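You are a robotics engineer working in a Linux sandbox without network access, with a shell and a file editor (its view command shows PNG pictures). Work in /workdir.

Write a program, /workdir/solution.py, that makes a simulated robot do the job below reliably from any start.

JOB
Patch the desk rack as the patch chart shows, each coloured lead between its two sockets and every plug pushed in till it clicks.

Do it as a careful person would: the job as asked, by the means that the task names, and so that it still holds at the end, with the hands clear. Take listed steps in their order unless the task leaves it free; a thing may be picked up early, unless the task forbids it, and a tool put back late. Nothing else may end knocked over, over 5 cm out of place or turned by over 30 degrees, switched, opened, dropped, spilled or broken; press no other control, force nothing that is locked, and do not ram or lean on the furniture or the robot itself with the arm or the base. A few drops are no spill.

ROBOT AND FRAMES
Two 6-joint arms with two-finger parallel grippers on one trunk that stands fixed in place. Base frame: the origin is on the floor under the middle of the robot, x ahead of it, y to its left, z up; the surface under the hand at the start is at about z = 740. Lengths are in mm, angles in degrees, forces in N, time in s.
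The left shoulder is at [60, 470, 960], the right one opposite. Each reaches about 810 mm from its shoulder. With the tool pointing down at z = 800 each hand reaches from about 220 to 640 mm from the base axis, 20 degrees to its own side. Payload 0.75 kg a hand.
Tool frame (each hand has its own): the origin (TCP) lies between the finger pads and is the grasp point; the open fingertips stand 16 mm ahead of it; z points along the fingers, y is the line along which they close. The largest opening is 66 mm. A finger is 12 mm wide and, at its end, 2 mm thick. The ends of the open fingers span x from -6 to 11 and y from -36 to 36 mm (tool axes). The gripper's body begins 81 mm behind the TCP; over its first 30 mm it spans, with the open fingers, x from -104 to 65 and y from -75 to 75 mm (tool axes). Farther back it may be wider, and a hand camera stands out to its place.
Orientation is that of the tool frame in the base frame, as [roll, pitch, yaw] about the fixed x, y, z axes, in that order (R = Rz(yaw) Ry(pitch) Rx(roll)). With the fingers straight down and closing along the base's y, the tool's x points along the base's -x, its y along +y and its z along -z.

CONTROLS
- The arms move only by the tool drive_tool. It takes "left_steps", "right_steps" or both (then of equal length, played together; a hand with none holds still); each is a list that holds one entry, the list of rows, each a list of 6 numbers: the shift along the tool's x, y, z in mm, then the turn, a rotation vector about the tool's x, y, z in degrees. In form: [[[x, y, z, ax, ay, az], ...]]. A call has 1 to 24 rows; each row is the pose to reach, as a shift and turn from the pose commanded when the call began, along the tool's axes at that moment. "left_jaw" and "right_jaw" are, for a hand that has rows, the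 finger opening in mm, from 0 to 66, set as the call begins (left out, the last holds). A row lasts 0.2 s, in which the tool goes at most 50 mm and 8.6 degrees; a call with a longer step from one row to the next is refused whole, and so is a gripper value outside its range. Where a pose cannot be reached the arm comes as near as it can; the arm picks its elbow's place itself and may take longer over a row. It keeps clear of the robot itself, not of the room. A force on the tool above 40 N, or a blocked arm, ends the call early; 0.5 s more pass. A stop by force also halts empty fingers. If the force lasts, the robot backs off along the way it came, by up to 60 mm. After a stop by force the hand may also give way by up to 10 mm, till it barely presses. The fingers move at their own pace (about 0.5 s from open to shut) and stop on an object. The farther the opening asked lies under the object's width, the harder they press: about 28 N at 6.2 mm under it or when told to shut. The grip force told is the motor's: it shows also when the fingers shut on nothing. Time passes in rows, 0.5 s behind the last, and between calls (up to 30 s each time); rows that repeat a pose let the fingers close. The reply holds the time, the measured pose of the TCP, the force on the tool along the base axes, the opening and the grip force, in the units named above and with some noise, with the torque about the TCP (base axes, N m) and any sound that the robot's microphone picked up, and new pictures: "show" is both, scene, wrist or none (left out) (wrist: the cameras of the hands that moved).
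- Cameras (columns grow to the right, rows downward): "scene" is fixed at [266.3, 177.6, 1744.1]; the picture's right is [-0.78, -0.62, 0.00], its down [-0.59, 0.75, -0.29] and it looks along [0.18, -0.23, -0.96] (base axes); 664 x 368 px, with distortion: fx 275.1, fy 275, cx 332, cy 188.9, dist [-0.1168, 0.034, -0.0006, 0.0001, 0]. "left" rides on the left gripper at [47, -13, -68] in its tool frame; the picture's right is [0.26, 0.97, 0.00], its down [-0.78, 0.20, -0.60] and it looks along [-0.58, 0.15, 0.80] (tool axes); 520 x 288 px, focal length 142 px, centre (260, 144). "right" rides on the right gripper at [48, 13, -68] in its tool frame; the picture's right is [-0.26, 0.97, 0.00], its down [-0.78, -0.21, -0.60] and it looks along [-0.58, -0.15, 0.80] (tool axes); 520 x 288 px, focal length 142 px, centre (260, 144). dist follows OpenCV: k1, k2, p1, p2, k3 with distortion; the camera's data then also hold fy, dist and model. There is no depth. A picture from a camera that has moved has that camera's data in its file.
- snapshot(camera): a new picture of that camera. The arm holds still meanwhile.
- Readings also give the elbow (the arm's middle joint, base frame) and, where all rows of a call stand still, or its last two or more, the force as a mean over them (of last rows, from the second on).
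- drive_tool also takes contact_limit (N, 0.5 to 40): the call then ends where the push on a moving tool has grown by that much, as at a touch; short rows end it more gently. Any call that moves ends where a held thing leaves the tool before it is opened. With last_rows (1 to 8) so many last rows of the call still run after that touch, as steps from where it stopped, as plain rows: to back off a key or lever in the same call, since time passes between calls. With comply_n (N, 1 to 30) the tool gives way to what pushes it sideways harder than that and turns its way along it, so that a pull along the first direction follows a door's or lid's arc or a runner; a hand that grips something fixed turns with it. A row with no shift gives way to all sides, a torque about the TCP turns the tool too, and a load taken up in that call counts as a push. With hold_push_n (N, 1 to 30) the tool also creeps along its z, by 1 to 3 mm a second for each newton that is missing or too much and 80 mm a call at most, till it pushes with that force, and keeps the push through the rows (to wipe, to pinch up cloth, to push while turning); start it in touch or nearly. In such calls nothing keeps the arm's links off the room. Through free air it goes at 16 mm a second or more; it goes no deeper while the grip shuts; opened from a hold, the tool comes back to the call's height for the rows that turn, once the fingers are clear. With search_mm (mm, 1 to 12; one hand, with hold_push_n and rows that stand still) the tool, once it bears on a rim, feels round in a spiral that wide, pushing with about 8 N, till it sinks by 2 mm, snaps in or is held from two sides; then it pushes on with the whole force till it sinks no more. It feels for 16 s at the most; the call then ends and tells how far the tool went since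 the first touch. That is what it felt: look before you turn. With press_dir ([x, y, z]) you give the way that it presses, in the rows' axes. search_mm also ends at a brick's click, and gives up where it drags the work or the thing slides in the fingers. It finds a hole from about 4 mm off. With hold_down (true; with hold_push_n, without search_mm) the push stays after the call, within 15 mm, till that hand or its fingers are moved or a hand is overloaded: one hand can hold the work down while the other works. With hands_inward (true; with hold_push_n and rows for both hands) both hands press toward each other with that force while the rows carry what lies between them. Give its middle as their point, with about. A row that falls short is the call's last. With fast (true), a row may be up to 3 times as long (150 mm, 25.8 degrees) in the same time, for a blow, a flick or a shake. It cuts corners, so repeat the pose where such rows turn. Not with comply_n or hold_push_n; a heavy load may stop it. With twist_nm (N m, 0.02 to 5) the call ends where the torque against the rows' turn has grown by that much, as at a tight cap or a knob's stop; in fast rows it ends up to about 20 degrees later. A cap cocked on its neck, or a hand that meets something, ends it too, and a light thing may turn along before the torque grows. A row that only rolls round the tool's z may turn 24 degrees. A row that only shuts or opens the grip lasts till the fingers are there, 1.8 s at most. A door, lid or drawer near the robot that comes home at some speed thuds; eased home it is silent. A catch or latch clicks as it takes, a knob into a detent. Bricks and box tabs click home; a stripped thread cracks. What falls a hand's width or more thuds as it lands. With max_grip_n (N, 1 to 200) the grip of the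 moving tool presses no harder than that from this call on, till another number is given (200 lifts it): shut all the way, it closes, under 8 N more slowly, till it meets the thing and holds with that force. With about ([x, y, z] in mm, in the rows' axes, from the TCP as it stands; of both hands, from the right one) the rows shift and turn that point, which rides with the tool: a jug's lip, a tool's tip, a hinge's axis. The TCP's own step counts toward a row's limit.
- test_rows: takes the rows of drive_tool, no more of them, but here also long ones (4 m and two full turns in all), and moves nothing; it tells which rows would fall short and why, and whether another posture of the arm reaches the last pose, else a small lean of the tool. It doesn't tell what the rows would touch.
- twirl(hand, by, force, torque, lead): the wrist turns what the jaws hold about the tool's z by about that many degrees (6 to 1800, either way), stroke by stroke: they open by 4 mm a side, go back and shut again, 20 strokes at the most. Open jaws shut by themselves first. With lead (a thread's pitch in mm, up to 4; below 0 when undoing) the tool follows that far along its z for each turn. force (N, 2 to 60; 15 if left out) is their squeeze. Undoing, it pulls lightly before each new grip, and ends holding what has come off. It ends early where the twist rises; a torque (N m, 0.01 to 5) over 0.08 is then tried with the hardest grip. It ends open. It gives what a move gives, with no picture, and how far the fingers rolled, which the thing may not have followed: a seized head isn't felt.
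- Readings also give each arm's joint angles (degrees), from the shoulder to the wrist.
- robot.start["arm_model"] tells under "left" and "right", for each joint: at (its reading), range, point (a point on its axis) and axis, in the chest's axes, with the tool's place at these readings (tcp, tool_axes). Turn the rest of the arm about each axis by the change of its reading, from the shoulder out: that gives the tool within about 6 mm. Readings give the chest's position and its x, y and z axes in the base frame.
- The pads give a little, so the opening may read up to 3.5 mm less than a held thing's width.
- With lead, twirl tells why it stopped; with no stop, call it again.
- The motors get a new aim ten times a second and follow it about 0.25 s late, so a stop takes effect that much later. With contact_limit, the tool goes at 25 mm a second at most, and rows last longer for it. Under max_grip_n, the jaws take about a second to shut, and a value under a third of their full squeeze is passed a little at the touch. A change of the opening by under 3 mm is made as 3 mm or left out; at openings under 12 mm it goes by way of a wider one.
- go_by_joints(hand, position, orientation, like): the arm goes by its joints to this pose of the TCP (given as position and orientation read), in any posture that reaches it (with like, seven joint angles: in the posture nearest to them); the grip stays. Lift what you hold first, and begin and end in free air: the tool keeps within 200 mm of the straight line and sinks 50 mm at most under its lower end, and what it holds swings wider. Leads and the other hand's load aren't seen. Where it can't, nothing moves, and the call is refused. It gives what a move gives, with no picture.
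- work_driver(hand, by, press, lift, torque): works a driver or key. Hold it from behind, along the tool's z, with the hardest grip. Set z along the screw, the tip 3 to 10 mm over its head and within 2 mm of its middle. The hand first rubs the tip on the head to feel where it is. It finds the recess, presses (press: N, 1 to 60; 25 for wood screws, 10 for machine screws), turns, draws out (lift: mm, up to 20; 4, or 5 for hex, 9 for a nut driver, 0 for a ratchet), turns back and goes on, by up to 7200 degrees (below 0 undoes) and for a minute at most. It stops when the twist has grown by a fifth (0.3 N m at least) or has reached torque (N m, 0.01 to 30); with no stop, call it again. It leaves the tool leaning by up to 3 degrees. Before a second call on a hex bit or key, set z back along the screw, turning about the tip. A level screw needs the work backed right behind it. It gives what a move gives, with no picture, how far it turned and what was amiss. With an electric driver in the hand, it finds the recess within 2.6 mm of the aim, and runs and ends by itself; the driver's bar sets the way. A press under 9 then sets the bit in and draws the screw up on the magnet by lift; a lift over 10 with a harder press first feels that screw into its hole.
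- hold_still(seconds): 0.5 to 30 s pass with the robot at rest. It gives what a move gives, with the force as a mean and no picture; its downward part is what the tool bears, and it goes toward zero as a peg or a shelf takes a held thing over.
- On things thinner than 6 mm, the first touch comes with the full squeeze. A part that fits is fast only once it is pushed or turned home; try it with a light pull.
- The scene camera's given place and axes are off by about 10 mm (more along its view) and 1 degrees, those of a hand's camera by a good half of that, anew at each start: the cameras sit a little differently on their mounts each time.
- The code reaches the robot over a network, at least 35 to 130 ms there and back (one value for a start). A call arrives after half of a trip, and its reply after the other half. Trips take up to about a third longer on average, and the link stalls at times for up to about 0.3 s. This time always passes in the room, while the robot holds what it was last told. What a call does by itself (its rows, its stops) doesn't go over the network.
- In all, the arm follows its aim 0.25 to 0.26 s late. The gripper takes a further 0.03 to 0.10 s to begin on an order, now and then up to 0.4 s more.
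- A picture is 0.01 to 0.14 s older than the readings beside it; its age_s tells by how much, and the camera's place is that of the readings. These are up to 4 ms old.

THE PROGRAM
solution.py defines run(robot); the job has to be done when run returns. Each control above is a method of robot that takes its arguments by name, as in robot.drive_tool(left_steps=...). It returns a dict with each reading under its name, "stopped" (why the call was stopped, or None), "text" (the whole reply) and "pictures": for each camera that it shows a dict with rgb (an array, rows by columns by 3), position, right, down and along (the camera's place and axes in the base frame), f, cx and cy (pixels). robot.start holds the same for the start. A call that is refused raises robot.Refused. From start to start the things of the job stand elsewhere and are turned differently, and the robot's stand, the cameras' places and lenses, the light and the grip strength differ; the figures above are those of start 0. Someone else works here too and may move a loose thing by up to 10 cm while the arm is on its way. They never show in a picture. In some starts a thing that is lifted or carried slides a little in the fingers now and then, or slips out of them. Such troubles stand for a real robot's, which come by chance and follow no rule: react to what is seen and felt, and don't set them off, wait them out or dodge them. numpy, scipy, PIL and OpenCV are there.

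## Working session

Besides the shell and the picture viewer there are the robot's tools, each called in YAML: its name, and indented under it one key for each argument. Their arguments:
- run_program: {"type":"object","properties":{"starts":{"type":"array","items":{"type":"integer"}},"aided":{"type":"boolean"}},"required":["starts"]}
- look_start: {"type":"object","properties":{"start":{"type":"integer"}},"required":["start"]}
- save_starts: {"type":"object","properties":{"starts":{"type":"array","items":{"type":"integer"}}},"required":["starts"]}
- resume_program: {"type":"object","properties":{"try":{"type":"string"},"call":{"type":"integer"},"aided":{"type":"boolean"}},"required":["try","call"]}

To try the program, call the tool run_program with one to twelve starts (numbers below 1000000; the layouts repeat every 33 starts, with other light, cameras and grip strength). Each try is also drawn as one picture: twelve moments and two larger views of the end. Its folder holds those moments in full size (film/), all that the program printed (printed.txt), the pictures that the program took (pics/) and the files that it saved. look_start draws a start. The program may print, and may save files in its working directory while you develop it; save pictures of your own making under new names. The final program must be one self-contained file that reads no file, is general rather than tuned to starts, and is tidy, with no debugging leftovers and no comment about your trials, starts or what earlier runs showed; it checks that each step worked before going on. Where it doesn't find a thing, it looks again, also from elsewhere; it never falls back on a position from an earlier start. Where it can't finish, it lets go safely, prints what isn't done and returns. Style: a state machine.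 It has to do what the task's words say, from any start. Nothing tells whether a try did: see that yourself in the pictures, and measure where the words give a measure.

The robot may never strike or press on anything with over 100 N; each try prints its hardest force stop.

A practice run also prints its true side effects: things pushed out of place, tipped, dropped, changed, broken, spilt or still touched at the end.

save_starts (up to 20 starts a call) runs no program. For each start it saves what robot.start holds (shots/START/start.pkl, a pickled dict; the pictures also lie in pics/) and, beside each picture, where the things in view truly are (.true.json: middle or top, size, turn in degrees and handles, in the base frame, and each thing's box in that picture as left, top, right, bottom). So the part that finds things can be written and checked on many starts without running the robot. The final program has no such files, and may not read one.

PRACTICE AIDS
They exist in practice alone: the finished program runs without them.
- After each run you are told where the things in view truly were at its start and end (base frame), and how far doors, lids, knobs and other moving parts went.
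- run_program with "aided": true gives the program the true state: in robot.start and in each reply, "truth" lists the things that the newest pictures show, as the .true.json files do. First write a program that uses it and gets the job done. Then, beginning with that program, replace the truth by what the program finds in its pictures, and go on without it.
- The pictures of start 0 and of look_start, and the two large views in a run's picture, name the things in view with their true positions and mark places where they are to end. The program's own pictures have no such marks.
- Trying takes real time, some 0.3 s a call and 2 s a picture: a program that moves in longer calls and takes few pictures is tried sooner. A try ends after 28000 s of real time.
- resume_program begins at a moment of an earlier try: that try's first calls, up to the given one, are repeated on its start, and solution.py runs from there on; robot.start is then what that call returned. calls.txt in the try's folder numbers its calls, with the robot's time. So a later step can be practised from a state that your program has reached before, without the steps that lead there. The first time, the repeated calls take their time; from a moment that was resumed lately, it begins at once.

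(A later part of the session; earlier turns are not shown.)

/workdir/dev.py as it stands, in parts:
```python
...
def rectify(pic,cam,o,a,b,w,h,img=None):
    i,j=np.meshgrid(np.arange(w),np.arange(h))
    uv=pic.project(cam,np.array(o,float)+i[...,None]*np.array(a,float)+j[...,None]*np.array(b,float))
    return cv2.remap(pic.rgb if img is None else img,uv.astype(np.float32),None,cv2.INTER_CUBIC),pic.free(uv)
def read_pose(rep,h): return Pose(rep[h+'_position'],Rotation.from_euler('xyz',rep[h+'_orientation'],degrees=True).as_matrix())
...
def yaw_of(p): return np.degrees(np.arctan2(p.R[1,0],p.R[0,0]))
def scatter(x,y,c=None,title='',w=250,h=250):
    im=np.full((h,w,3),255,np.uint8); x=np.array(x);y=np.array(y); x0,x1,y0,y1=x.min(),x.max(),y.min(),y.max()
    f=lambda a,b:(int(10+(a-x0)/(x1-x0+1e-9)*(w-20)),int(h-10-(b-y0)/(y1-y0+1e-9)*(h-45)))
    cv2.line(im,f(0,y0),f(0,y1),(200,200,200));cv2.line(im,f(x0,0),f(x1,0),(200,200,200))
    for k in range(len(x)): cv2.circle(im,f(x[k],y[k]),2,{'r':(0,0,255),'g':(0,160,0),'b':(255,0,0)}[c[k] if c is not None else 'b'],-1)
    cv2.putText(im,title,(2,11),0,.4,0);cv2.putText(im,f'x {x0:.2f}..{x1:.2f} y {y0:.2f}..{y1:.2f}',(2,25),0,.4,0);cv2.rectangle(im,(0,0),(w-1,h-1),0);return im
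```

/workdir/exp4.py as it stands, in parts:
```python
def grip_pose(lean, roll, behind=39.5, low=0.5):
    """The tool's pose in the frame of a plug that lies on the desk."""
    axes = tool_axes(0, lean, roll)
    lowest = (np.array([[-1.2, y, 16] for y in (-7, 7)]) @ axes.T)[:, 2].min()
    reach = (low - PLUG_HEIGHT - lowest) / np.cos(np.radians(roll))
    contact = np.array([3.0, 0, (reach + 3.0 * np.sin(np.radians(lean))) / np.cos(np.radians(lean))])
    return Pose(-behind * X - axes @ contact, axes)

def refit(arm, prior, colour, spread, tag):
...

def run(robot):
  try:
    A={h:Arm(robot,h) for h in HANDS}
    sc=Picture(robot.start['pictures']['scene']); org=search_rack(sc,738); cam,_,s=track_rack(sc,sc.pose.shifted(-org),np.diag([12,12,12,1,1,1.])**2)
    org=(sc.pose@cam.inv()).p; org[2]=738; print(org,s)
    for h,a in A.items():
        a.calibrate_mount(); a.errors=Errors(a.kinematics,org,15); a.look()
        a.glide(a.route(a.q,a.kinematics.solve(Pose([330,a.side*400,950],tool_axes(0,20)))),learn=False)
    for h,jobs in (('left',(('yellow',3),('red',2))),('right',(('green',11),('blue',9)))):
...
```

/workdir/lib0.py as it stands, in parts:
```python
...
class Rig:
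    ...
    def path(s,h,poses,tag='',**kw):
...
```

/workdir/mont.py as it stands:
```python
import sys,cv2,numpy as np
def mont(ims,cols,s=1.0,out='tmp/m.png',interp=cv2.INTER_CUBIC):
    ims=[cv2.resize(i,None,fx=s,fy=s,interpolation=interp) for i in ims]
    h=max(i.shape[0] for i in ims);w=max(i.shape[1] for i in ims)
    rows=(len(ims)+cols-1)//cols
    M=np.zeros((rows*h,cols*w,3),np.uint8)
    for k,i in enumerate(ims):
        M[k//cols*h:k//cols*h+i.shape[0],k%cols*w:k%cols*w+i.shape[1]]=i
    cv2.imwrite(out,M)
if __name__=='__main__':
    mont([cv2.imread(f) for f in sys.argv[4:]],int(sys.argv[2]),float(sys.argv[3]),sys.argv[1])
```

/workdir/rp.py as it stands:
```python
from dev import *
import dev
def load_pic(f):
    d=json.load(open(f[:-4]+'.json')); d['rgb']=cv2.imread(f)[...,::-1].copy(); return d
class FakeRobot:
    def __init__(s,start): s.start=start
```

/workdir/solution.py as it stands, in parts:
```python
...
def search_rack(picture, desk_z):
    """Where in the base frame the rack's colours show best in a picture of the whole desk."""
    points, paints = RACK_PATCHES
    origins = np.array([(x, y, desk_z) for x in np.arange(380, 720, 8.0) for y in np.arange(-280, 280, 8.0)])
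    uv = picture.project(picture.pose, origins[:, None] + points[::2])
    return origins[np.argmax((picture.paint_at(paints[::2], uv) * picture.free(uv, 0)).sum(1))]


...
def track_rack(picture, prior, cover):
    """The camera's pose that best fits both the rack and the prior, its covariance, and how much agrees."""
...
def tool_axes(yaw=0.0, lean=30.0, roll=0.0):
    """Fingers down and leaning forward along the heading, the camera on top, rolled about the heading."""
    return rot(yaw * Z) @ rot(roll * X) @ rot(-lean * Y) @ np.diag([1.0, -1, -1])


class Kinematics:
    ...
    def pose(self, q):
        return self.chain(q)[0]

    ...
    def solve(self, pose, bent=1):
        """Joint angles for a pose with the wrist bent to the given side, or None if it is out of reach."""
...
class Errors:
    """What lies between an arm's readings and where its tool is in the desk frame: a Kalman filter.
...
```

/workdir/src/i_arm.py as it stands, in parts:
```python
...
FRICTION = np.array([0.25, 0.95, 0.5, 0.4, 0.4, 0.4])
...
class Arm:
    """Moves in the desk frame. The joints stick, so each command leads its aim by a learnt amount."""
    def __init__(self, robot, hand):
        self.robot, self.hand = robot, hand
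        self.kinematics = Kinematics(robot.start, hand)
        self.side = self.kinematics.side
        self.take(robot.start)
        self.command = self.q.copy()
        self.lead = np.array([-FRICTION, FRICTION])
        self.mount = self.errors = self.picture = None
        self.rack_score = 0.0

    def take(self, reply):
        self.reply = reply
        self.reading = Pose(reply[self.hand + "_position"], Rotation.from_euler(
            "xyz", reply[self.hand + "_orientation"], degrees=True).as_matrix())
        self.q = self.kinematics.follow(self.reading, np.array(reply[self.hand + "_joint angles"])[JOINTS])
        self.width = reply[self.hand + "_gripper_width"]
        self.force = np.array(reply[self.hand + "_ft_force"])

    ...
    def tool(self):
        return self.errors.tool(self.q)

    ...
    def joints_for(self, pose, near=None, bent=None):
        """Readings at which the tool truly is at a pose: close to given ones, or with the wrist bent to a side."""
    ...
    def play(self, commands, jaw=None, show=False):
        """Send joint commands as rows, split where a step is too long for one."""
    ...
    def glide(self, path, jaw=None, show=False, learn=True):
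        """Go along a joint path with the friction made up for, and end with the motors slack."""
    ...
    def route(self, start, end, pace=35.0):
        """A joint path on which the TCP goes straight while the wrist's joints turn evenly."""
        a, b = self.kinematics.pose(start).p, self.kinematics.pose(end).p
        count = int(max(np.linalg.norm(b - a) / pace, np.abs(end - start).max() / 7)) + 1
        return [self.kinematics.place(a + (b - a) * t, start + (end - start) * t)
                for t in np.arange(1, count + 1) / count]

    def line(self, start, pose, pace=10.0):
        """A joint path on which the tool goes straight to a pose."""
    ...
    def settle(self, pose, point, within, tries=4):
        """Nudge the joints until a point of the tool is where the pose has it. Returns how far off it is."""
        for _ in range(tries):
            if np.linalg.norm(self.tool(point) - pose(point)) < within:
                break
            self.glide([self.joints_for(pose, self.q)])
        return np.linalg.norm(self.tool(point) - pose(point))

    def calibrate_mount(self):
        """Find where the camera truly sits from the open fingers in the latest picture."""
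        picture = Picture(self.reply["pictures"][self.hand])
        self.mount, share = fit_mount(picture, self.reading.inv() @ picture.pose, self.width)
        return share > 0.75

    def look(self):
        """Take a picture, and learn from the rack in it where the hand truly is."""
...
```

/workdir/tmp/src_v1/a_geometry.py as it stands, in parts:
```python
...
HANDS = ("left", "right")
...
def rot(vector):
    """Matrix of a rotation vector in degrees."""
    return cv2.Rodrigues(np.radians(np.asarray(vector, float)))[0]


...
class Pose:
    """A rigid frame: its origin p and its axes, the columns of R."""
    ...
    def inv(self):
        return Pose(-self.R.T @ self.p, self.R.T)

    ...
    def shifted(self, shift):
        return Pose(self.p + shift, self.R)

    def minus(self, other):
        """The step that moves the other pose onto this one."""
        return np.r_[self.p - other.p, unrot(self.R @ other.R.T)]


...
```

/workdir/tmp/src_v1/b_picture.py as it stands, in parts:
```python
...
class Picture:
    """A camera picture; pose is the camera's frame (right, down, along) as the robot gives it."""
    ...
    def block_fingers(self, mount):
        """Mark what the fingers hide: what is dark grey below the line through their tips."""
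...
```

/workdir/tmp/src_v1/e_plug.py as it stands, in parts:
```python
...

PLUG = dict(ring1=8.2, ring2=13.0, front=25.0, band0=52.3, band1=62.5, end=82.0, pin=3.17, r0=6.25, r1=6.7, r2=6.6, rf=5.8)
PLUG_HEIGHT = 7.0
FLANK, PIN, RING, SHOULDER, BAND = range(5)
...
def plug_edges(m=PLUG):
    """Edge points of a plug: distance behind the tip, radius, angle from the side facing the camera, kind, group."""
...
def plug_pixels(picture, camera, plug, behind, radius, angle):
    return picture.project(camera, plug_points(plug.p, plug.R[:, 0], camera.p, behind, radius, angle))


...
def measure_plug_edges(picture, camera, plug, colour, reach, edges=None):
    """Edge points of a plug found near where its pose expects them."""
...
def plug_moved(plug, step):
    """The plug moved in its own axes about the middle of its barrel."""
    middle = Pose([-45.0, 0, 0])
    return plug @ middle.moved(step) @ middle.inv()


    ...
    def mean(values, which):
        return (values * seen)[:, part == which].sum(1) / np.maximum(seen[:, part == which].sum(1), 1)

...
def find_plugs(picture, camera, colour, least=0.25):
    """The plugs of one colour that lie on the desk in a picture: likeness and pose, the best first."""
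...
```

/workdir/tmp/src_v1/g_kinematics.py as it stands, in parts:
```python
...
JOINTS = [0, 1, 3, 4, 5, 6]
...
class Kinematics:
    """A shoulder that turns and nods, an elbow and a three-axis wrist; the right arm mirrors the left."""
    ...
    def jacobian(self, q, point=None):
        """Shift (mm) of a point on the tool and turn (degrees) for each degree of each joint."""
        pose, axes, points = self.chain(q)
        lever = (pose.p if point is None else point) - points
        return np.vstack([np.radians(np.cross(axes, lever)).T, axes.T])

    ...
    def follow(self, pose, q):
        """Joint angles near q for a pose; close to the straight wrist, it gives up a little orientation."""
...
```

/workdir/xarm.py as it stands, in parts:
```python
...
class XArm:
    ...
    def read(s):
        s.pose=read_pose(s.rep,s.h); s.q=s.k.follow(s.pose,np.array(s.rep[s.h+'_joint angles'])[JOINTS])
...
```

```bash
cd /workdir; cat > r8.py <<'E'
from rp import *
O=pickle.load(open('tmp/r8.pkl','rb'))
for ns in ([35,37,38,40,41],[110,115,116,117,119],[143,149,150,151,152,153,154,156,157]):
  t0=None
  for n in ns:
    o=O[n]; t=Pose(*o['cam'])@Pose(*o['mount']).inv()
    if t0 is None: t0=t; held=t.inv()@Pose(*o['plug'])
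    print(n,'tcp',t.p,'rot',t.minus(t0)[3:],'grip pt',(t@held)([-39.5,0,0]),'tip',(t@held).p,'q',o['q'])
E
python3 r8.py
python3 - <<'E'
import pickle,numpy as np
import sys; sys.path.insert(0,'/workdir')
L=pickle.load(open('/workdir/runs/007_start10/log.pkl','rb')); print(len(L),L[30].keys()); print(L[30]['rep']['text']); print([ (i,e['tag']) for i,e in enumerate(L)][::3])
L=pickle.load(open('/workdir/runs/005_start0/log.pkl','rb')); print(len(L),L[30].keys());print([ (i,e['tag']) for i,e in enumerate(L)][::3])
E
```

```text
35 tcp [-55.99 179.25  40.64] rot [0. 0. 0.] grip pt [-47.59 178.48  29.72] tip [ -8.1  178.31  29.54] q [  40.16   38.33   93.12  -30.72   29.87 -116.  ]
37 tcp [-51.47 179.84  39.16] rot [-0.22  0.32  0.48] grip pt [-43.13 179.09  28.2 ] tip [ -3.63 179.25  27.79] q [  39.61   39.03   91.98  -29.34   30.19 -117.24]
38 tcp [-49.01 179.38  37.16] rot [0.53 0.42 0.13] grip pt [-40.69 178.73  26.17] tip [ -1.19 178.65  25.7 ] q [  39.58   39.78   90.88  -29.2    31.01 -118.12]
40 tcp [-48.59 177.68  34.37] rot [0.27 1.5  0.62] grip pt [-40.47 177.05  23.23] tip [ -0.99 177.31  22.01] q [  39.42   40.51   89.69  -26.91   31.85 -119.74]
41 tcp [-45.42 178.09  35.86] rot [0.15 1.03 0.55] grip pt [-37.21 177.42  24.79] tip [  2.28 177.63  23.9 ] q [  39.2    40.52   89.45  -27.27   31.64 -119.71]
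110 tcp [ -53.06 -312.93   43.79] rot [0. 0. 0.] grip pt [ -45.55 -312.11   31.55] tip [  -6.09 -312.22   33.24] q [  23.19   27.64  114.45  -42.03   15.18 -114.37]
115 tcp [ -50.11 -310.16   41.22] rot [-0.05  0.82 -0.19] grip pt [ -42.78 -309.38   28.87] tip [  -3.29 -309.62   29.99] q [  23.27   28.59  112.87  -38.42   16.2  -117.73]
116 tcp [ -49.64 -310.04   36.3 ] rot [-0.5   1.94 -0.07] grip pt [ -42.55 -309.34   23.8 ] tip [  -3.05 -309.49   24.15] q [  23.23   29.58  111.83  -35.78   17.21 -120.63]
117 tcp [ -48.25 -309.55   36.85] rot [-0.51  2.42 -0.26] grip pt [ -41.26 -308.87   24.3 ] tip [  -1.76 -309.16   24.32] q [  23.16   29.76  111.06  -33.65   18.03 -122.63]
119 tcp [ -44.68 -309.05   38.82] rot [-0.42  1.8  -0.34] grip pt [ -37.56 -308.37   26.34] tip [   1.94 -308.7    26.78] q [  23.11   29.82  110.64  -34.31   17.92 -121.99]
143 tcp [ -51.22 -178.89   46.29] rot [0. 0. 0.] grip pt [ -45.42 -177.37   36.03] tip [  -5.93 -177.43   36.87] q [  37.96   35.29   99.17  -37.57   23.12 -106.07]
149 tcp [ -46.6  -176.96   44.6 ] rot [-0.08  0.29  0.09] grip pt [ -40.86 -175.45   34.32] tip [  -1.37 -175.44   34.95] q [  37.7    36.18   97.65  -35.86   23.64 -108.09]
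150 tcp [ -40.61 -177.67   43.76] rot [-0.32  0.07  0.26] grip pt [ -34.83 -176.18   33.5 ] tip [   4.66 -176.05   34.28] q [  37.23   36.91   96.51  -35.54   23.83 -109.17]
151 tcp [ -35.27 -177.4    43.85] rot [-0.49  0.35  0.14] grip pt [ -29.54 -175.95   33.55] tip [   9.95 -175.9    34.15] q [  36.85   37.57   94.95  -33.79   24.67 -111.21]
152 tcp [ -32.23 -177.     41.34] rot [-0.59  0.92 -0.11] grip pt [ -26.6  -175.6    30.98] tip [  12.9  -175.73   31.18] q [  36.59   38.41   93.65  -32.15   25.43 -112.83]
153 tcp [ -30.84 -176.51   41.29] rot [-0.49  1.03 -0.68] grip pt [ -25.21 -175.15   30.93] tip [  14.28 -175.67   31.06] q [  36.56   38.67   93.07  -31.89   25.87 -112.64]
154 tcp [ -30.48 -176.05   41.06] rot [-0.62  1.48 -0.66] grip pt [ -24.93 -174.7    30.64] tip [  14.56 -175.21   30.45] q [  36.5    38.87   92.5   -30.67   26.47 -113.89]
156 tcp [ -28.88 -175.89   40.31] rot [-0.88  1.81 -0.55] grip pt [ -23.39 -174.59   29.86] tip [  16.1  -175.01   29.44] q [  36.38   39.27   91.75  -29.76   27.07 -115.09]
157 tcp [ -27.35 -173.19   42.63] rot [-0.68  1.43 -0.64] grip pt [ -21.8  -171.86   32.22] tip [  17.7  -172.35   32.07] q [  36.56   39.31   91.31  -30.01   27.27 -114.64]
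98 dict_keys(['tag', 'h', 'aim', 'q', 'rep'])
time: 66.4
left_position: [477.9, 180.4, 796.4]
left_orientation: [-179.7, -29.2, -0.2]
left_ft_force: [-0.1, -0.2, -1.2]
left_moment: [0.09, 0.03, 0.01]
left_gripper_width: 14.1
left_grasp_force: 0.1
left_joint angles: [42.2, 33.4, 0.0, 100.1, -40.8, 30.4, -105.2]
left_elbow: [219.0, 325.9, 1177.9]
right_position: [329.6, -399.1, 949.0]
right_orientation: [-179.3, -19.7, -0.2]
right_ft_force: [1.4, 0.4, -0.2]
right_moment: [0.01, 0.02, -0.01]
right_gripper_width: 65.9
right_grasp_force: 0.2
right_joint angles: [18.7, -22.5, 0.0, 136.7, -7.6, 47.1, -157.0]
right_elbow: [3.1, -489.0, 1260.1]
left joints allow a turn about the tool's z of: [70.0, -280.0]
chest position: [-0.0, 0.1, 959.9]
chest axes: [[1.0, 0.0, 0.0], [0.0, 1.0, 0.0], [0.0, 0.0, 1.0]]
[(0, 'start'), (3, 'park'), (6, 'finger'), (9, 'finger'), (12, 'cal'), (15, 'cal'), (18, 'cal'), (21, 'cal'), (24, 'neg2'), (27, 'pre'), (30, 'dither0'), (33, 'pre'), (36, 'dither1'), (39, 'pre'), (42, 'dither2'), (45, 'pre'), (48, 'dither2'), (51, 'plain'), (54, 'creep'), (57, 'creep'), (60, 'pre'), (63, 'creep'), (66, 'plain'), (69, 'creep'), (72, 'push'), (75, 'back'), (78, 'finger'), (81, 'finger'), (84, 'cal'), (87, 'cal'), (90, 'cal'), (93, 'cal'), (96, 'neg2')]
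98 dict_keys(['tag', 'cmd', 'rep'])
[(0, 'start'), (3, 'chart'), (6, 'front'), (9, 'front'), (12, 'a'), (15, 'top'), (18, 'work'), (21, 'work'), (24, 'small[0, 0, -2]'), (27, 'small[0, 0, 2]'), (30, 'small[0, 0, 2]'), (33, 'small[0, 0, 2]'), (36, 'small[5, 0, 0]'), (39, 'small[5, 0, 0]'), (42, 'small[0, 2, 0]'), (45, 'small[0, -2, 0]'), (48, 'small[-5, 0, 0]'), (51, 'chart'), (54, 'front'), (57, 'front'), (60, 'a'), (63, 'top'), (66, 'work'), (69, 'work'), (72, 'small[0, 0, -2]'), (75, 'small[0, 0, 2]'), (78, 'small[0, 0, 2]'), (81, 'small[0, 0, 2]'), (84, 'small[5, 0, 0]'), (87, 'small[5, 0, 0]'), (90, 'small[0, 2, 0]'), (93, 'small[0, -2, 0]'), (96, 'small[-5, 0, 0]')]
```

```bash
cd /workdir; cat > pb1.py <<'E'
from rp import *
O=pickle.load(open('tmp/r8.pkl','rb'))
sets=[(13,14,15),(46,48,49),(90,91,93),(123,125,126)]
m=dict(PLUG); names=['ring2','front','band0','band1','pin','r0','r1','r2']
pics={n:Picture(load_pic(O[n]['f'])) for s in sets for n in s}
for n in pics: pics[n].block_fingers(Pose(*O[n]['mount']))
P=[]
for s in sets:
    p=Pose(*O[s[1]]['plug']); P.append(Pose([*p.p[:2],6.8],rot(yaw_of(p)*Z)))
for it in range(4):
    E=plug_edges(m); M=[]
    for s,p in zip(sets,P):
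        for n in s: M.append(measure_plug_edges(pics[n],Pose(*O[n]['cam']),p,O[n]['colour'],2,E))
    def res(x):
        mm={**m,**{k:m[k]+d for k,d in zip(names,x)}}; EE=plug_edges(mm); r=[];k=0
        for j,(s,p) in enumerate(zip(sets,P)):
            a=x[8+5*j:13+5*j]; pp=plug_moved(p,np.array([a[0],a[1],a[2],0,a[3],a[4]]))
            for n in s:
                idx,f,nn,e=M[k]; c=Pose(*O[n]['cam']).shifted(x[28+3*k:31+3*k]); k+=1
                r.append(((plug_pixels(pics[n],c,pp,*[q[idx] for q in EE[:3]])-f)*nn).sum(1)/e)
            r.append([(pp.p[2]-6.8)/float(sys.argv[1]),np.degrees(pp.R[2,0])/float(sys.argv[2])])
        return np.concatenate(r+[x[28:]/.15])
    s=least_squares(res,np.zeros(28+36),loss='cauchy',f_scale=1.5); x=s.x
    m.update({k:m[k]+d for k,d in zip(names,x)})
    P=[plug_moved(p,np.array([a[0],a[1],a[2],0,a[3],a[4]])) for p,a in zip(P,x[8:28].reshape(4,5))]
print({k:round(float(v),2) for k,v in m.items()},np.median(np.abs(s.fun)),s.cost); print([(p.p[2].round(2),np.degrees(p.R[2,0]).round(2)) for p in P])
ims=[]
for s,p in zip(sets,P):
    n=s[2]; im,_=rectify(pics[n],Pose(*O[n]['cam']),p([5,12,0]),-p.R[:,0]/14,-p.R[:,1]/14,14*105,14*24); im=np.ascontiguousarray(np.clip(im[...,::-1],0,255).astype(np.uint8))
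    for b in range(0,100,5): cv2.line(im,((b+5)*14,0),((b+5)*14,20 if b%10==0 else 10),(255,255,255))
    ims.append(im)
mont(ims,1,1)
E
python3 pb1.py 5 5; python3 pb1.py .3 .1
```

```text
{'ring1': 8.2, 'ring2': 12.99, 'front': 25.9, 'band0': 52.39, 'band1': 62.12, 'end': 82.0, 'pin': 1.66, 'r0': 6.11, 'r1': 6.4, 'r2': 6.02, 'rf': 5.8} 0.36220982846935895 173.37961750312908
[(np.float64(7.95), np.float64(-0.07)), (np.float64(7.26), np.float64(-1.35)), (np.float64(7.53), np.float64(-1.74)), (np.float64(7.29), np.float64(-1.26))]
{'ring1': 8.2, 'ring2': 12.98, 'front': 25.79, 'band0': 52.62, 'band1': 62.54, 'end': 82.0, 'pin': 1.75, 'r0': 6.18, 'r1': 6.51, 'r2': 6.17, 'rf': 5.8} 0.3858458925766799 181.1450931413071
[(np.float64(7.32), np.float64(0.74)), (np.float64(6.86), np.float64(-0.04)), (np.float64(7.08), np.float64(-0.06)), (np.float64(6.85), np.float64(-0.01))]
```

View /workdir/tmp/m.png

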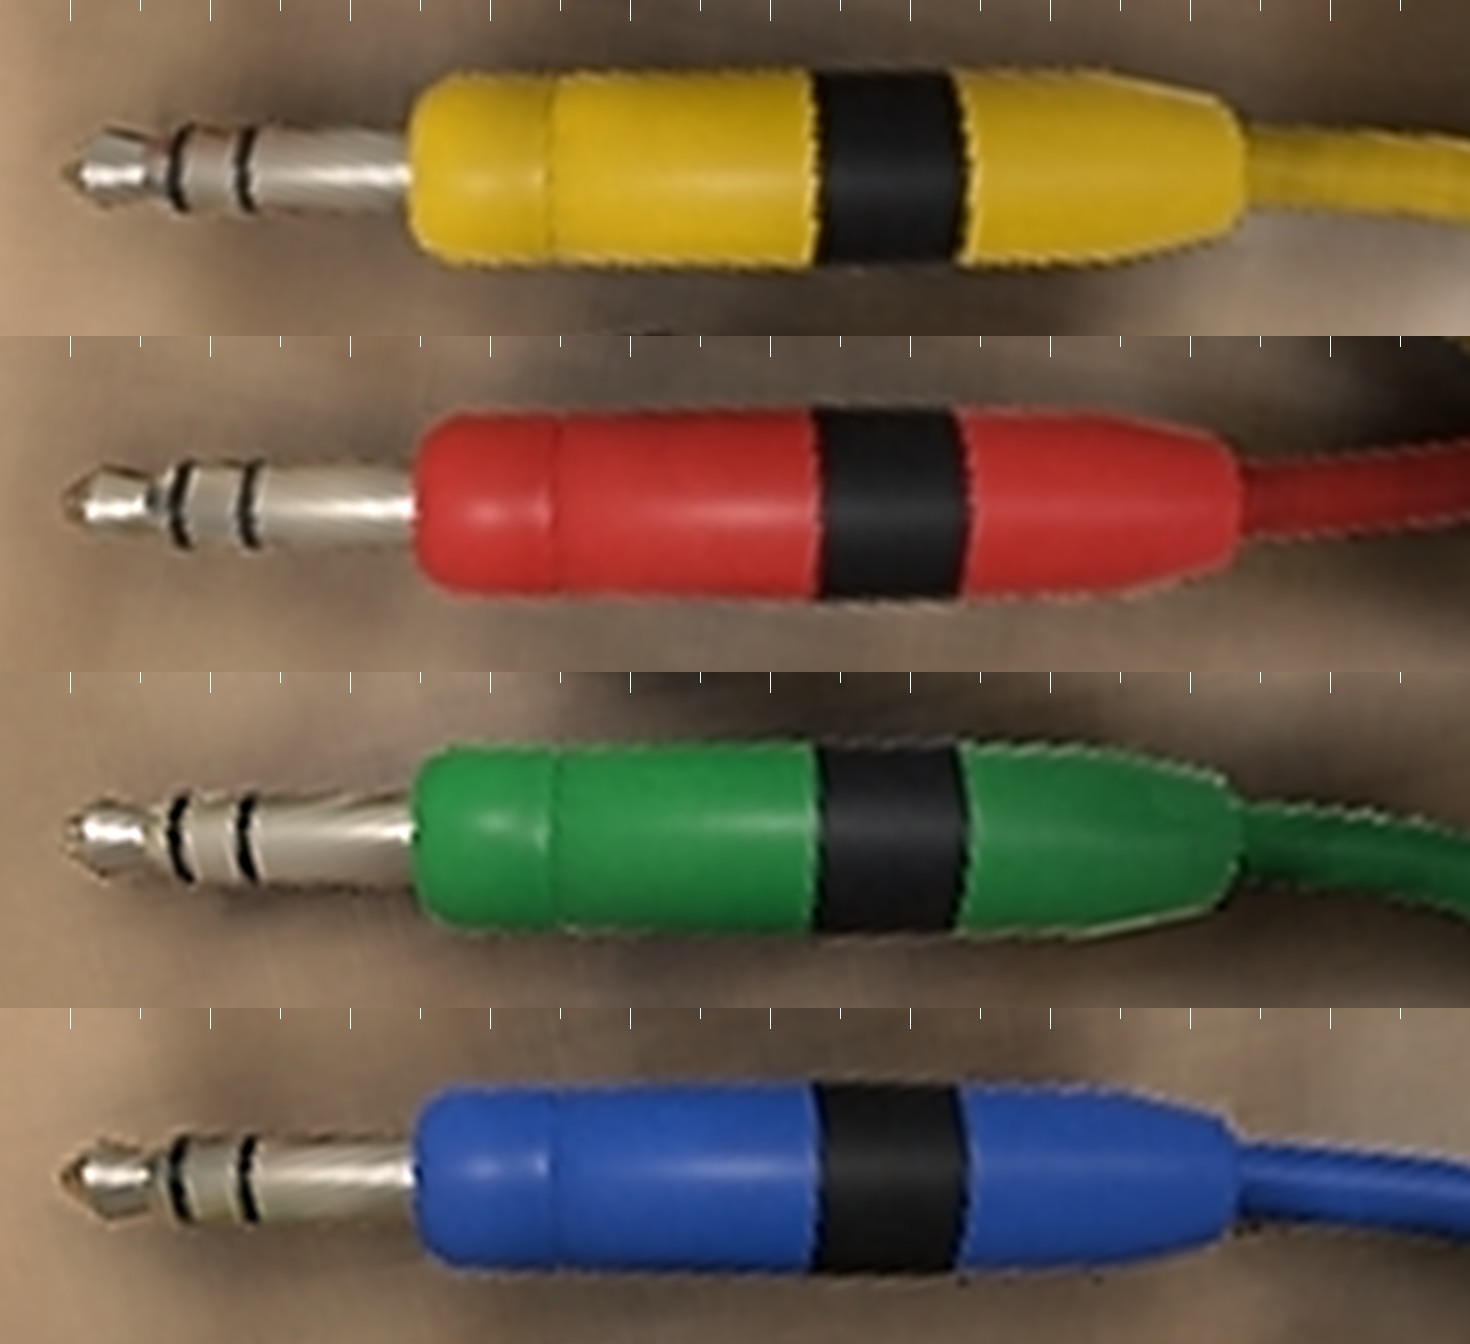

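```bash
cd /workdir; sed -i "s/names=\['ring2','front','band0','band1','pin','r0','r1','r2'\]/names=['ring2','front','band0','band1','end','r0','r1','r2']/" pb1.py; sed -i '/add(np.linspace(15.5, 22, 5), m\["pin"\], angle, PIN)/d' src/e_plug.py; python3 pb1.py .3 .1; python3 pb1.py 5 5
cat > k9.py <<'E'
from dev import *
L=pickle.load(open('runs/007_start10/log.pkl','rb')); st=pickle.load(open('shots/10/start.pkl','rb'))
D=[];T=[]
for i,e in enumerate(L):
    if e['h'] not in HANDS or e['aim'] is None: continue
    h=e['h'];k=Kinematics(st,h); rep=e['rep']; q=k.follow(read_pose(rep,h),np.array(rep[h+'_joint angles'])[JOINTS])
    J=k.jacobian(q); Jr=np.vstack([np.degrees(J[:3])/1000,J[3:]]); w=np.r_[rep[h+'_ft_force'],rep[h+'_moment']]; tau=-Jr.T@w
    if i>66 and i<78 or i==30: print(i,e['tag'],np.array(e['aim'])-q,tau,w)
    D.append(np.array(e['aim'])-q);T.append(tau)
D=np.array(D);T=np.array(T); ok=np.abs(D).max(1)<4
mont([scatter(D[ok,j],T[ok,j],title=f'j{j}',w=400,h=350) for j in range(6)],3,1)
E
python3 k9.py; grep -n "push" exp3.py
```

```text
{'ring1': 8.2, 'ring2': 12.92, 'front': 25.26, 'band0': 52.16, 'band1': 62.1, 'end': -244426.78, 'pin': 3.17, 'r0': 6.2, 'r1': 6.52, 'r2': 6.18, 'rf': 5.8} 0.3499508315811217 124.67186778493259
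[(np.float64(7.13), np.float64(0.68)), (np.float64(6.68), np.float64(-0.03)), (np.float64(6.91), np.float64(-0.06)), (np.float64(6.66), np.float64(-0.02))]
{'ring1': 8.2, 'ring2': 12.99, 'front': 25.53, 'band0': 52.31, 'band1': 62.1, 'end': 149.13, 'pin': 3.17, 'r0': 6.18, 'r1': 6.44, 'r2': 6.05, 'rf': 5.8} 0.33784868331916823 113.04204562899521
[(np.float64(6.7), np.float64(-0.63)), (np.float64(5.97), np.float64(-1.98)), (np.float64(6.16), np.float64(-2.45)), (np.float64(5.98), np.float64(-1.92))]
30 dither0 [-0.   -0.35  0.1  -1.15 -0.22  1.09] [-0.1  -0.68 -0.41 -0.04 -0.08  0.04] [-0.1  -0.2  -1.2   0.09  0.03  0.01]
67 creep [ 0.14  0.44 -0.09 -0.64  0.19  0.79] [ 0.56 -0.06 -1.96 -0.2  -0.9   0.  ] [-4.9   5.    1.7  -0.2  -0.05 -0.12]
68 creep [ 0.14  0.4  -0.01 -0.68  0.16  0.84] [ 1.26 -0.03 -1.57 -0.02 -0.93  0.  ] [-2.9   5.2   1.4  -0.13 -0.08 -0.08]
69 creep [ 0.12  0.4  -0.05 -0.46  0.26  0.53] [ 0.41  0.74 -0.89 -0.06 -0.56  0.01] [-3.3   3.5   2.7  -0.16 -0.02 -0.1 ]
70 prepush [ 0.18  0.73 -0.62 -0.3   0.22  0.  ] [ 0.53 -0.19 -2.01 -0.15 -1.14  0.03] [-5.6   5.5   1.7  -0.12 -0.1  -0.1 ]
71 push [-0.17  0.52 -0.22 -0.45  0.08  0.05] [ 0.03 -0.23 -2.36 -0.3  -1.3  -0.  ] [-7.5   5.7   2.   -0.13 -0.12 -0.07]
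72 push [-0.19  0.36 -0.15 -0.41  0.19  0.05] [ 0.69  0.02 -2.08 -0.14 -1.28  0.02] [-6.4   6.3   2.3  -0.16 -0.11 -0.11]
73 push [-0.29  0.45 -0.37 -0.67  0.02  0.12] [-0.08 -0.48 -3.19 -0.41 -1.81  0.02] [-10.2    7.3    2.5   -0.11  -0.1   -0.08]
74 push [-0.72  0.77 -0.74 -1.01 -0.97 -0.36] [-1.12  1.54 -6.05 -0.97 -4.26 -0.06] [-25.3   15.7   10.8   -0.07  -0.13   0.03]
75 back [ 0.13 -1.94  1.02 -0.76 -0.42  0.58] [-0.27 -0.41  2.06  0.21  1.21 -0.03] [ 6.6  -6.1  -3.3   0.16  0.1   0.12]
76 park [-0.44 -1.18  0.4  -0.45  0.63 -0.01] [-0.33  0.46  2.12 -0.04  1.3   0.01] [ 4.9  -2.4   0.6  -0.1  -0.2  -0.04]
77 fingerpose [-0.14  0.44 -0.75 -1.19  0.06  1.32] [ 0.02 -0.72 -2.28 -0.06 -1.22  0.02] [-5.3  -0.1   0.   -0.04  0.18  0.  ]
27:              a.go([520,130,790],tool_axes(),'prepush',jaw=0)
29:                a.go([530+6*k,130,790],tool_axes(),'push',hold=2,show='wrist' if k%3==1 else 'none')
```

View /workdir/tmp/m.png

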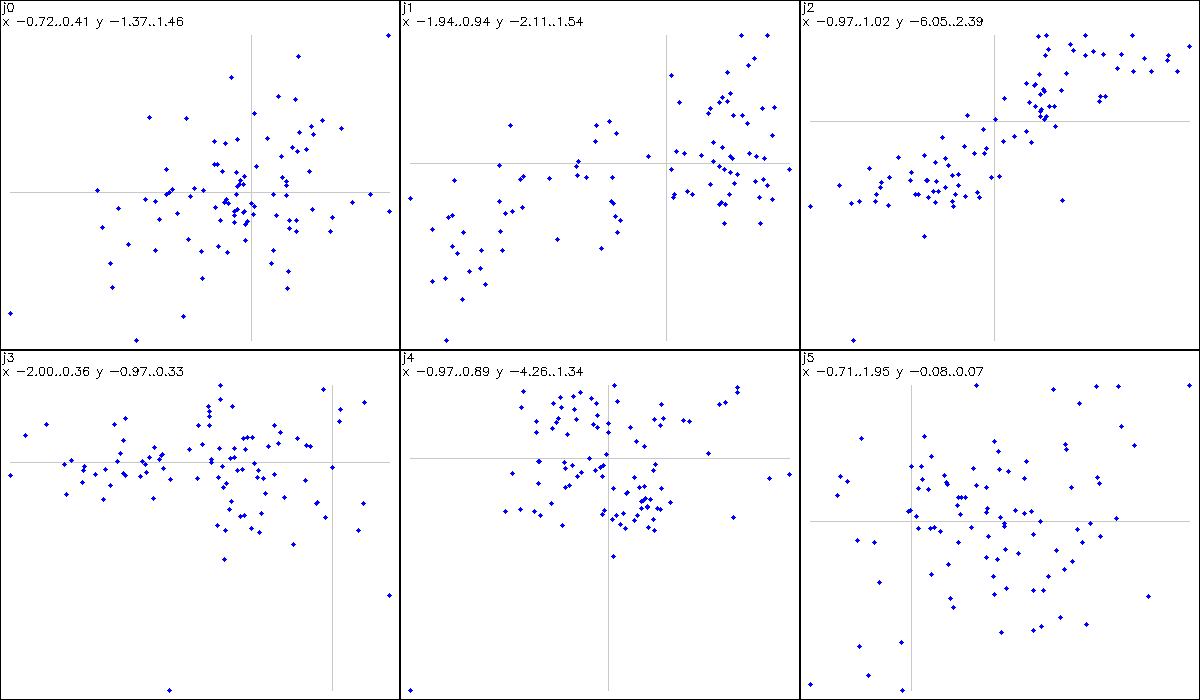

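```bash
cd /workdir; python3 - <<'E'
from dev import *
for s in range(0,33,4):
    st=pickle.load(open(f'shots/{s}/start.pkl','rb'))
    for h in HANDS:
        k=Kinematics(st,h); r=read_pose(st,h); q=k.follow(r,np.array(st[h+'_joint angles'])[JOINTS]); print(s,h[0],r.p,st[h+'_orientation'],q,round(q[1]+q[2]+q[4]-180,2),round(q[0]-q[5],2))
E
grep -n "hold_push\|search_mm\|contact_limit" exp*.py | head
```

```text
0 l [349.5  56.  981.1] [179.3, -0.5, -180.0] [55.02 31.62 58.99  0.01 90.24 55.02] 0.86 0.0
0 r [ 369.8 -195.3 1028.3] [-179.6, -0.5, -179.9] [41.57 11.21 81.58  0.03 87.85 41.47] 0.64 0.1
4 l [ 340.5   97.6 1032.9] [179.5, -0.5, 179.9] [52.98 22.34 64.3   0.1  94.07 52.88] 0.7 0.1
4 r [ 319.7 -153.4 1049.4] [-179.7, -0.3, -179.9] [50.63 10.04 79.19  0.04 91.19 50.53] 0.42 0.1
8 l [ 317.3  157.5 1064.2] [179.5, -0.5, 179.9] [50.47  9.39 77.2   0.07 94.11 50.37] 0.7 0.1
8 r [ 334.6 -114.2 1015.6] [-179.4, -0.5, -179.9] [52.33 18.69 73.17  0.03 88.92 52.23] 0.78 0.1
12 l [ 318.4  154.5 1022.3] [179.4, -0.5, 179.9] [50.68 10.13 84.19  0.01 86.46 50.58] 0.78 0.1
12 r [ 374.5 -187.1 1006.3] [-179.4, -0.6, -179.9] [41.99 13.45 82.61 -0.05 84.79 41.9 ] 0.85 0.1
16 l [338.  105.6 981.7] [179.3, -0.5, 179.9] [52.68 21.1  75.97 -0.03 83.79 52.58] 0.86 0.1
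16 r [ 317.7 -156.9 1032.7] [-179.5, -0.4, -179.9] [50.56  9.45 83.14 -0.01 88.06 50.46] 0.64 0.1
20 l [ 264.4  119.  1071.2] [179.4, -0.3, 179.9] [59.84  9.77 75.36 -0.04 95.54 59.73] 0.67 0.11
20 r [ 361.3 -211.  1037. ] [-179.7, -0.4, -179.9] [40.67  7.67 84.74  0.03 88.09 40.57] 0.5 0.1
24 l [ 299.1  190.3 1083.7] [179.4, -0.5, 179.9] [49.48  2.33 82.69 -0.01 95.77 49.38] 0.78 0.1
24 r [345.8 -74.7 981.4] [-179.3, -0.4, -179.9] [54.19 27.45 65.93 -0.09 87.42 54.09] 0.8 0.1
28 l [ 319.7  153.2 1060.9] [179.4, -0.4, 179.9] [50.72 10.39 76.5  -0.07 93.82 50.61] 0.72 0.11
28 r [ 331.6 -125.1 1035.9] [-179.5, -0.4, 180.0] [51.77 16.23 72.97  0.   91.44 51.77] 0.64 0.0
32 l [ 298.6  190.9 1106.7] [179.5, -0.3, 179.9] [ 49.55   2.63  77.86  -0.1  100.08  49.43] 0.58 0.12
32 r [ 269.7 -106.5 1079. ] [-179.4, -0.3, -179.9] [60.04 12.78 69.68 -0.04 98.21 59.94] 0.67 0.11
```

```bash
cd /workdir; python3 - <<'E'
s=open('src/e_plug.py').read()
s=s.replace("ring2=13.0, front=25.0, band0=52.3, band1=62.5, end=82.0, pin=3.17, r0=6.25, r1=6.7, r2=6.6","ring2=12.93, front=25.26, band0=52.16, band1=62.1, end=82.0, pin=3.17, r0=6.2, r1=6.52, r2=6.18").replace("PLUG_HEIGHT = 7.0","PLUG_HEIGHT = 6.8")
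open('src/e_plug.py','w').write(s)
s=open('src/i_arm.py').read()
s=s.replace("""        self.command = self.q.copy()
        self.lead = np.array([-FRICTION, FRICTION])
        self.mount""","""        droop = self.q[[1, 2, 4]].sum() - 180.0
        self.command = self.q - np.array([self.q[0] - self.q[5], 0.7 * droop, 0.15 * droop, self.q[3], 0.15 * droop, 0])
        self.lead = np.array([-FRICTION, FRICTION]) - [0, 0.5, 0.1, 0, 0.1, 0]
        self.mount""")
open('src/i_arm.py','w').write(s)
E
cat > devlog.py <<'E'


import pickle
LOGS=[]
np.set_printoptions(suppress=True,precision=2,linewidth=200)
def plain(x):
    if isinstance(x,Pose): return (x.p,x.R)
    if isinstance(x,dict): return {a:plain(b) for a,b in x.items()}
    return x
def LOG(arm,kind,**k):
    rep={a:b for a,b in arm.reply.items() if a!='pictures' or kind=='look'}
    LOGS.append(plain(dict(kind=kind,h=arm.hand,q=arm.q.copy(),rep=rep,mount=arm.mount,tool=arm.tool if arm.errors else None,**k)))
def SAVE(): pickle.dump(LOGS,open('log.pkl','wb'))
E
python3 - <<'E'
s=open('/workdir/exp4.py').read()
s=s[:s.index('def run(')]+'''
KP=np.array([2.5,6,6,1.5,2.5,.5])
def extra(a): return [l for l in a.reply['text'].split('\\n') if not l.startswith(('left','right','chest','time'))]
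def report(a,held,tag,sock):
    t=a.tool@held; print('  ',tag,'tip',t.p-SOCKETS[sock],'grip',t([-39.5,0,0])-SOCKETS[sock],'F',a.force,'w',a.width,a.reply['time'],extra(a),a.reply['stopped'])
def builtin(a,held,sock,**k):
    d=(a.kinematics.pose(a.command).R.T@(a.reading.R@a.tool.R.T@X)).tolist(); n=k.pop('n',10)
    a.take(a.robot.drive_tool(**{a.hand+'_steps':[[[0]*6]*n]},press_dir=d,show='wrist',**k)); LOG(a,'builtin',args=k); a.command=a.q+a.lead.mean(0); a.look(); report(a,held,str(k),sock)
    return 'click' in a.reply['text']
def run(robot):
  try:
    A={h:Arm(robot,h) for h in HANDS}
    sc=Picture(robot.start['pictures']['scene']); org=search_rack(sc,740); cam,_,s,sh=track_rack(sc,sc.pose.shifted(-org),np.diag([12,12,12,1,1,1.])**2)
    org=(sc.pose@cam.inv()).p; org[2]=740; print(org,s,sh)
    for h,a in A.items():
        a.calibrate_mount(); a.errors=Errors(a.kinematics,org,15); a.look()
        a.glide(a.route(a.q,a.kinematics.solve(Pose([330,a.side*400,950],tool_axes(0,20)))),learn=False)
    for h,jobs in (('left',(('yellow',3),('red',2))),('right',(('green',11),('blue',9)))):
      a=A[h];s=a.side
      for p,lean,roll in (((-130,230,160),55,0),((-110,60,150),50,-10),((-130,170,110),42,0)):
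        a.glide(a.route(a.q,a.joints_for(Pose(np.array(p)*[1,s,1],tool_axes(0,lean,s*roll)),bent=1)),jaw=50,show=True); a.look(); print('cal',round(a.rack_score),a.rack_share)
      for colour,sock in jobs:
        S=SOCKETS[sock]
        a.glide(a.route(a.q,a.joints_for(Pose([-190,S[1]*.8,150],tool_axes(0,30)),bent=1)),jaw=66,show=True); a.look()
        F=find_plugs(a.picture,a.camera,colour); print(colour,[(round(v,2),p.p) for v,p in F])
        if not F: continue
        plug=min([p for v,p in F[:2]],key=lambda p:abs(p.p[1]-S[1]))
        grip=grip_pose(30,0); flat=lambda p:Pose(p.p,rot(np.degrees(np.arctan2(p.R[1,0],p.R[0,0]))*Z))
        qs=[a.joints_for((flat(plug)@grip).shifted(45*Z),bent=b) for b in (1,-1)]; q=min(qs,key=lambda q:abs(q[3])); print('q',q)
        a.glide(a.route(a.q,q),jaw=30,show=True); a.look(); plug=refit(a,flat(plug),colour,[5,5,1,.1,.5,4],'hover')
        a.glide(a.line(a.q,(flat(plug)@grip).shifted(14*Z)),show=True); a.look(); plug=refit(a,flat(plug),colour,[2,2,1,.1,.5,2],'low')
        g=flat(plug)@grip
        a.glide(a.line(a.q,g,4),show=True,learn=False); print('off',a.tool.minus(g)); a.look(); plug=refit(a,flat(plug),colour,[1,1,.5,.1,.5,1],'down')
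        a.play([a.command]*5,jaw=0,show=True); a.look(); plug=refit(a,plug,colour,[1,2,.5,.1,1,2],'shut'); held=a.tool.inv()@plug
        a.glide(a.line(a.q,a.tool.shifted(40*Z)),show=True); a.look(); plug=refit(a,a.tool@held,colour,[1,.5,.5,.1,2,1],'lifted'); held=a.tool.inv()@plug
        roll=-s*np.clip((200-s*(S[1]+org[1]))/8,0,35)
        def goal(gap): return Pose(S-gap*X,rot(roll*X))@held.inv()
        a.glide(a.route(a.q,a.joints_for(goal(25),bent=1)),show=True); print('q',a.q); a.look(); plug=refit(a,a.tool@held,colour,[1,.5,.5,.1,2,1],'before'); held=a.tool.inv()@plug
        for gap in (10,3):
            a.glide(a.line(a.q,goal(gap),4)); print('err',a.tool(held.p)-goal(gap)(held.p),a.settle(goal(gap),held.p,.6))
            a.look(); plug=refit(a,a.tool@held,colour,[.7,.5,.3,.1,1,1],f'gap{gap}'); held=a.tool.inv()@plug
        for gap in (-3,-9,-14):
            a.glide(a.line(a.q,goal(gap),2),show=True,learn=False); a.look(); report(a,held,gap,sock)
            if a.tool(held.p)[0]-S[0]+gap<-4: break
        try:
          if colour in('yellow','green'):
            for f in (3,6,9,12,15,18,21,24,27):
                depth=a.tool(held.p)[0]-S[0]; q=a.joints_for(goal(-depth-1),a.q); J=a.kinematics.jacobian(q,a.reading(held([-39.5,0,0])))
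                tau=np.degrees(J[0])/1000*f; way=np.sign(a.joints_for(goal(-depth-4),q)-q)
                a.play([q+a.lead.mean(0)+way*np.diff(a.lead,axis=0)[0]/2+tau/KP]*3,show=True); a.look(); report(a,held,f'own {f}',sock)
                if 'click' in a.reply['text']: break
            else: builtin(a,held,sock,hold_push_n=24,search_mm=2)
          elif colour=='red': builtin(a,held,sock,hold_push_n=12) or builtin(a,held,sock,hold_push_n=22,n=20) or builtin(a,held,sock,hold_push_n=24,comply_n=2,n=20)
          else: builtin(a,held,sock,hold_push_n=24,search_mm=2)
        except Interrupted as e: report(a,held,e,sock)
        a.play([a.q+a.lead.mean(0)]*3); report(a,held,'slack',sock)
        a.play([a.command]*4,jaw=30,show=True); a.look(); plug=refit(a,a.tool@held,colour,[3,1,1,.1,2,1],'open')
        a.glide(a.line(a.q,a.tool.shifted(-45*a.tool.R[:,2])),show=True); a.look(); plug=refit(a,plug,colour,[2,.7,.7,.1,1.5,1],'away')
        a.glide(a.line(a.q,a.tool.shifted([-30,0,50]),30))
      a.glide(a.route(a.q,a.kinematics.solve(Pose([330,a.side*400,950],tool_axes(0,20)))))
  finally: SAVE(); print('\\n'*30)
'''
open('/workdir/exp5.py','w').write(s)
E
cat src/*.py devlog.py exp5.py > solution.py; python3 -c "import solution"
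```

```text
(no output)
```

run_program:
  starts: [10]
  aided: true

```text
start 10: the program ran to its end; ended at 299 s after 139 calls; force stops 3, the hardest at 45 N; side effects: none; picture: runs/009_start10/film.png
truly, at the start (base frame, mm): red patch lead middle [326.0, 111.0, 746.0]; red patch plug middle [454.0, 114.0, 747.0], turned -100.0 degrees; red patch plug middle [441.0, 52.0, 748.0], turned -106.0 degrees; yellow patch lead middle [284.0, 296.0, 743.0]; yellow patch plug middle [410.0, 295.0, 747.0], turned -102.0 degrees; yellow patch plug middle [399.0, 244.0, 747.0], turned -102.0 degrees; blue patch lead middle [284.0, -142.0, 743.0]; blue patch plug middle [408.0, -119.0, 747.0], turned -92.0 degrees; blue patch plug middle [407.0, -171.0, 747.0], turned -92.0 degrees; white patch lead middle [358.0, 12.0, 744.0]; white patch plug middle [481.0, -14.0, 747.0], turned -114.0 degrees; white patch plug middle [461.0, -61.0, 747.0], turned -113.0 degrees; green patch lead middle [334.0, -225.0, 744.0]; green patch plug middle [464.0, -231.0, 747.0], turned -118.0 degrees; green patch plug middle [439.0, -277.0, 747.0], turned -117.0 degrees
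truly, at the end (base frame, mm): red patch lead middle [326.0, 110.0, 746.0]; red patch plug middle [453.0, 110.0, 747.0], turned -102.0 degrees; red patch plug middle [441.0, 52.0, 748.0], turned -106.0 degrees; yellow patch lead middle [380.0, 179.0, 754.0]; yellow patch plug middle [435.0, 301.0, 747.0], turned -44.0 degrees; yellow patch plug middle [537.0, 166.0, 773.0], turned -90.0 degrees; blue patch lead middle [375.0, -182.0, 756.0]; blue patch plug middle [443.0, -92.0, 747.0], turned -63.0 degrees; blue patch plug middle [534.0, -186.0, 774.0], turned -90.0 degrees; white patch lead middle [358.0, 12.0, 744.0]; white patch plug middle [481.0, -14.0, 747.0], turned -114.0 degrees; white patch plug middle [461.0, -61.0, 747.0], turned -113.0 degrees; green patch lead middle [400.0, -331.0, 753.0]; green patch plug middle [469.0, -228.0, 747.0], turned -67.0 degrees; green patch plug middle [537.0, -320.0, 774.0], turned -89.0 degrees
 w 30.0 F [-0.2  0.3 -1.2] 248.0
off [ 9.16 -4.03  2.53 -0.09 -1.46 -0.13]
down rack 0 like 0.75 43 tip [-108.82 -162.68    6.6 ] ax [-1.46 -0.02] inhand [27.12 -3.74 29.55] [-0.31 31.49] w 30.0 F [-0.2  0.9 -0.7] 250.4
shut rack 0 like 0.75 24 tip [-108.9  -167.16    7.1 ] ax [-2.86  0.53] inhand [27.25  0.4  29.06] [ 1.05 30.94] w 12.6 F [0.7 0.7 0. ] 252.3
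lifted rack 23 like 0.96 48 tip [-101.42 -176.8    46.02] ax [-3.88  0.81] inhand [27.19  0.68 29.  ] [ 1.27 31.52] w 12.6 F [-1.  -2.5 -0.3] 254.7
q [ 39.04  34.32 102.32 -49.2   22.33 -94.18]
before rack 50 like 0.97 47 tip [ -18.65 -182.7    36.99] ax [-0.21  0.43] inhand [27.1   0.45 29.13] [ 0.86 31.85] w 12.6 F [ 0.9  0.4 -0.9] 256.6
err [ 6.68 -6.    3.48] 1.1161821920851611
gap10 rack 49 like 0.97 47 tip [ -12.05 -177.18   34.31] ax [-0.02  0.33] inhand [27.12  0.55 29.05] [ 0.91 31.66] w 12.6 F [-0.9 -0.5 -1.4] 265.2
err [ 1.97 -2.15  0.75] 1.738250195570508
gap3 rack 47 like 0.97 49 tip [  -4.97 -176.88   34.31] ax [0.27 0.24] inhand [27.13  0.27 29.05] [ 0.57 31.63] w 12.6 F [ 2.5  2.5 -1.5] 273.4
   -3 tip [ 1.46 -0.77 -0.73] grip [-38.04  -0.72  -0.61] F [-3.1 -2.3 -1. ] w 12.6 275.4 ['stops so far: 2, the hardest at 45 N'] None
   -9 tip [ 6.25 -0.14 -1.49] grip [-33.25   0.02  -1.09] F [-2.3 -2.1 -2. ] w 12.2 277.5 ['stops so far: 2, the hardest at 45 N'] None
   -14 tip [ 7.9   1.56 -1.75] grip [-31.59   1.87  -1.26] F [-7.6 -2.3 -0.5] w 12.2 279.6 ['stops so far: 2, the hardest at 45 N'] None
   {'hold_push_n': 24, 'search_mm': 2} tip [24.69 -0.41  0.21] grip [-14.78  -0.13   1.71] F [-2.   1.7  3.2] w 12.2 289.5 ['the right tool went since the first touch: [17.0, -0.1, 3.1]', 'stops so far: 3, the hardest at 45 N', 'stopped in row 10 (right hand): the force on the tool passed its limit at 40 N (the readings are from after the stop); the commanded pose is now the measured one'] stopped in row 10 (right hand): the force on the tool passed its limit at 40 N (the readings are from after the stop); the commanded pose is now the measured one
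   slack tip [24.59 -0.34  0.1 ] grip [-14.88  -0.13   1.6 ] F [0.1 1.7 2.8] w 12.2 290.8 ['stops so far: 3, the hardest at 45 N'] None
open rack 24 like 0.96 62 tip [  18.53 -177.44   33.06] ax [-0.71 -1.18] inhand [25.    1.91 27.89] [ 1.39 30.48] w 30.0 F [0.8 1.5 0.2] 292.4
away rack 47 like 0.96 72 tip [  18.72 -176.53   32.81] ax [-0.65 -1.58] inhand [29.24  3.   72.61] [ 2.01 30.49] w 30.0 F [-1.  -0.8 -0.6] 294.8
```

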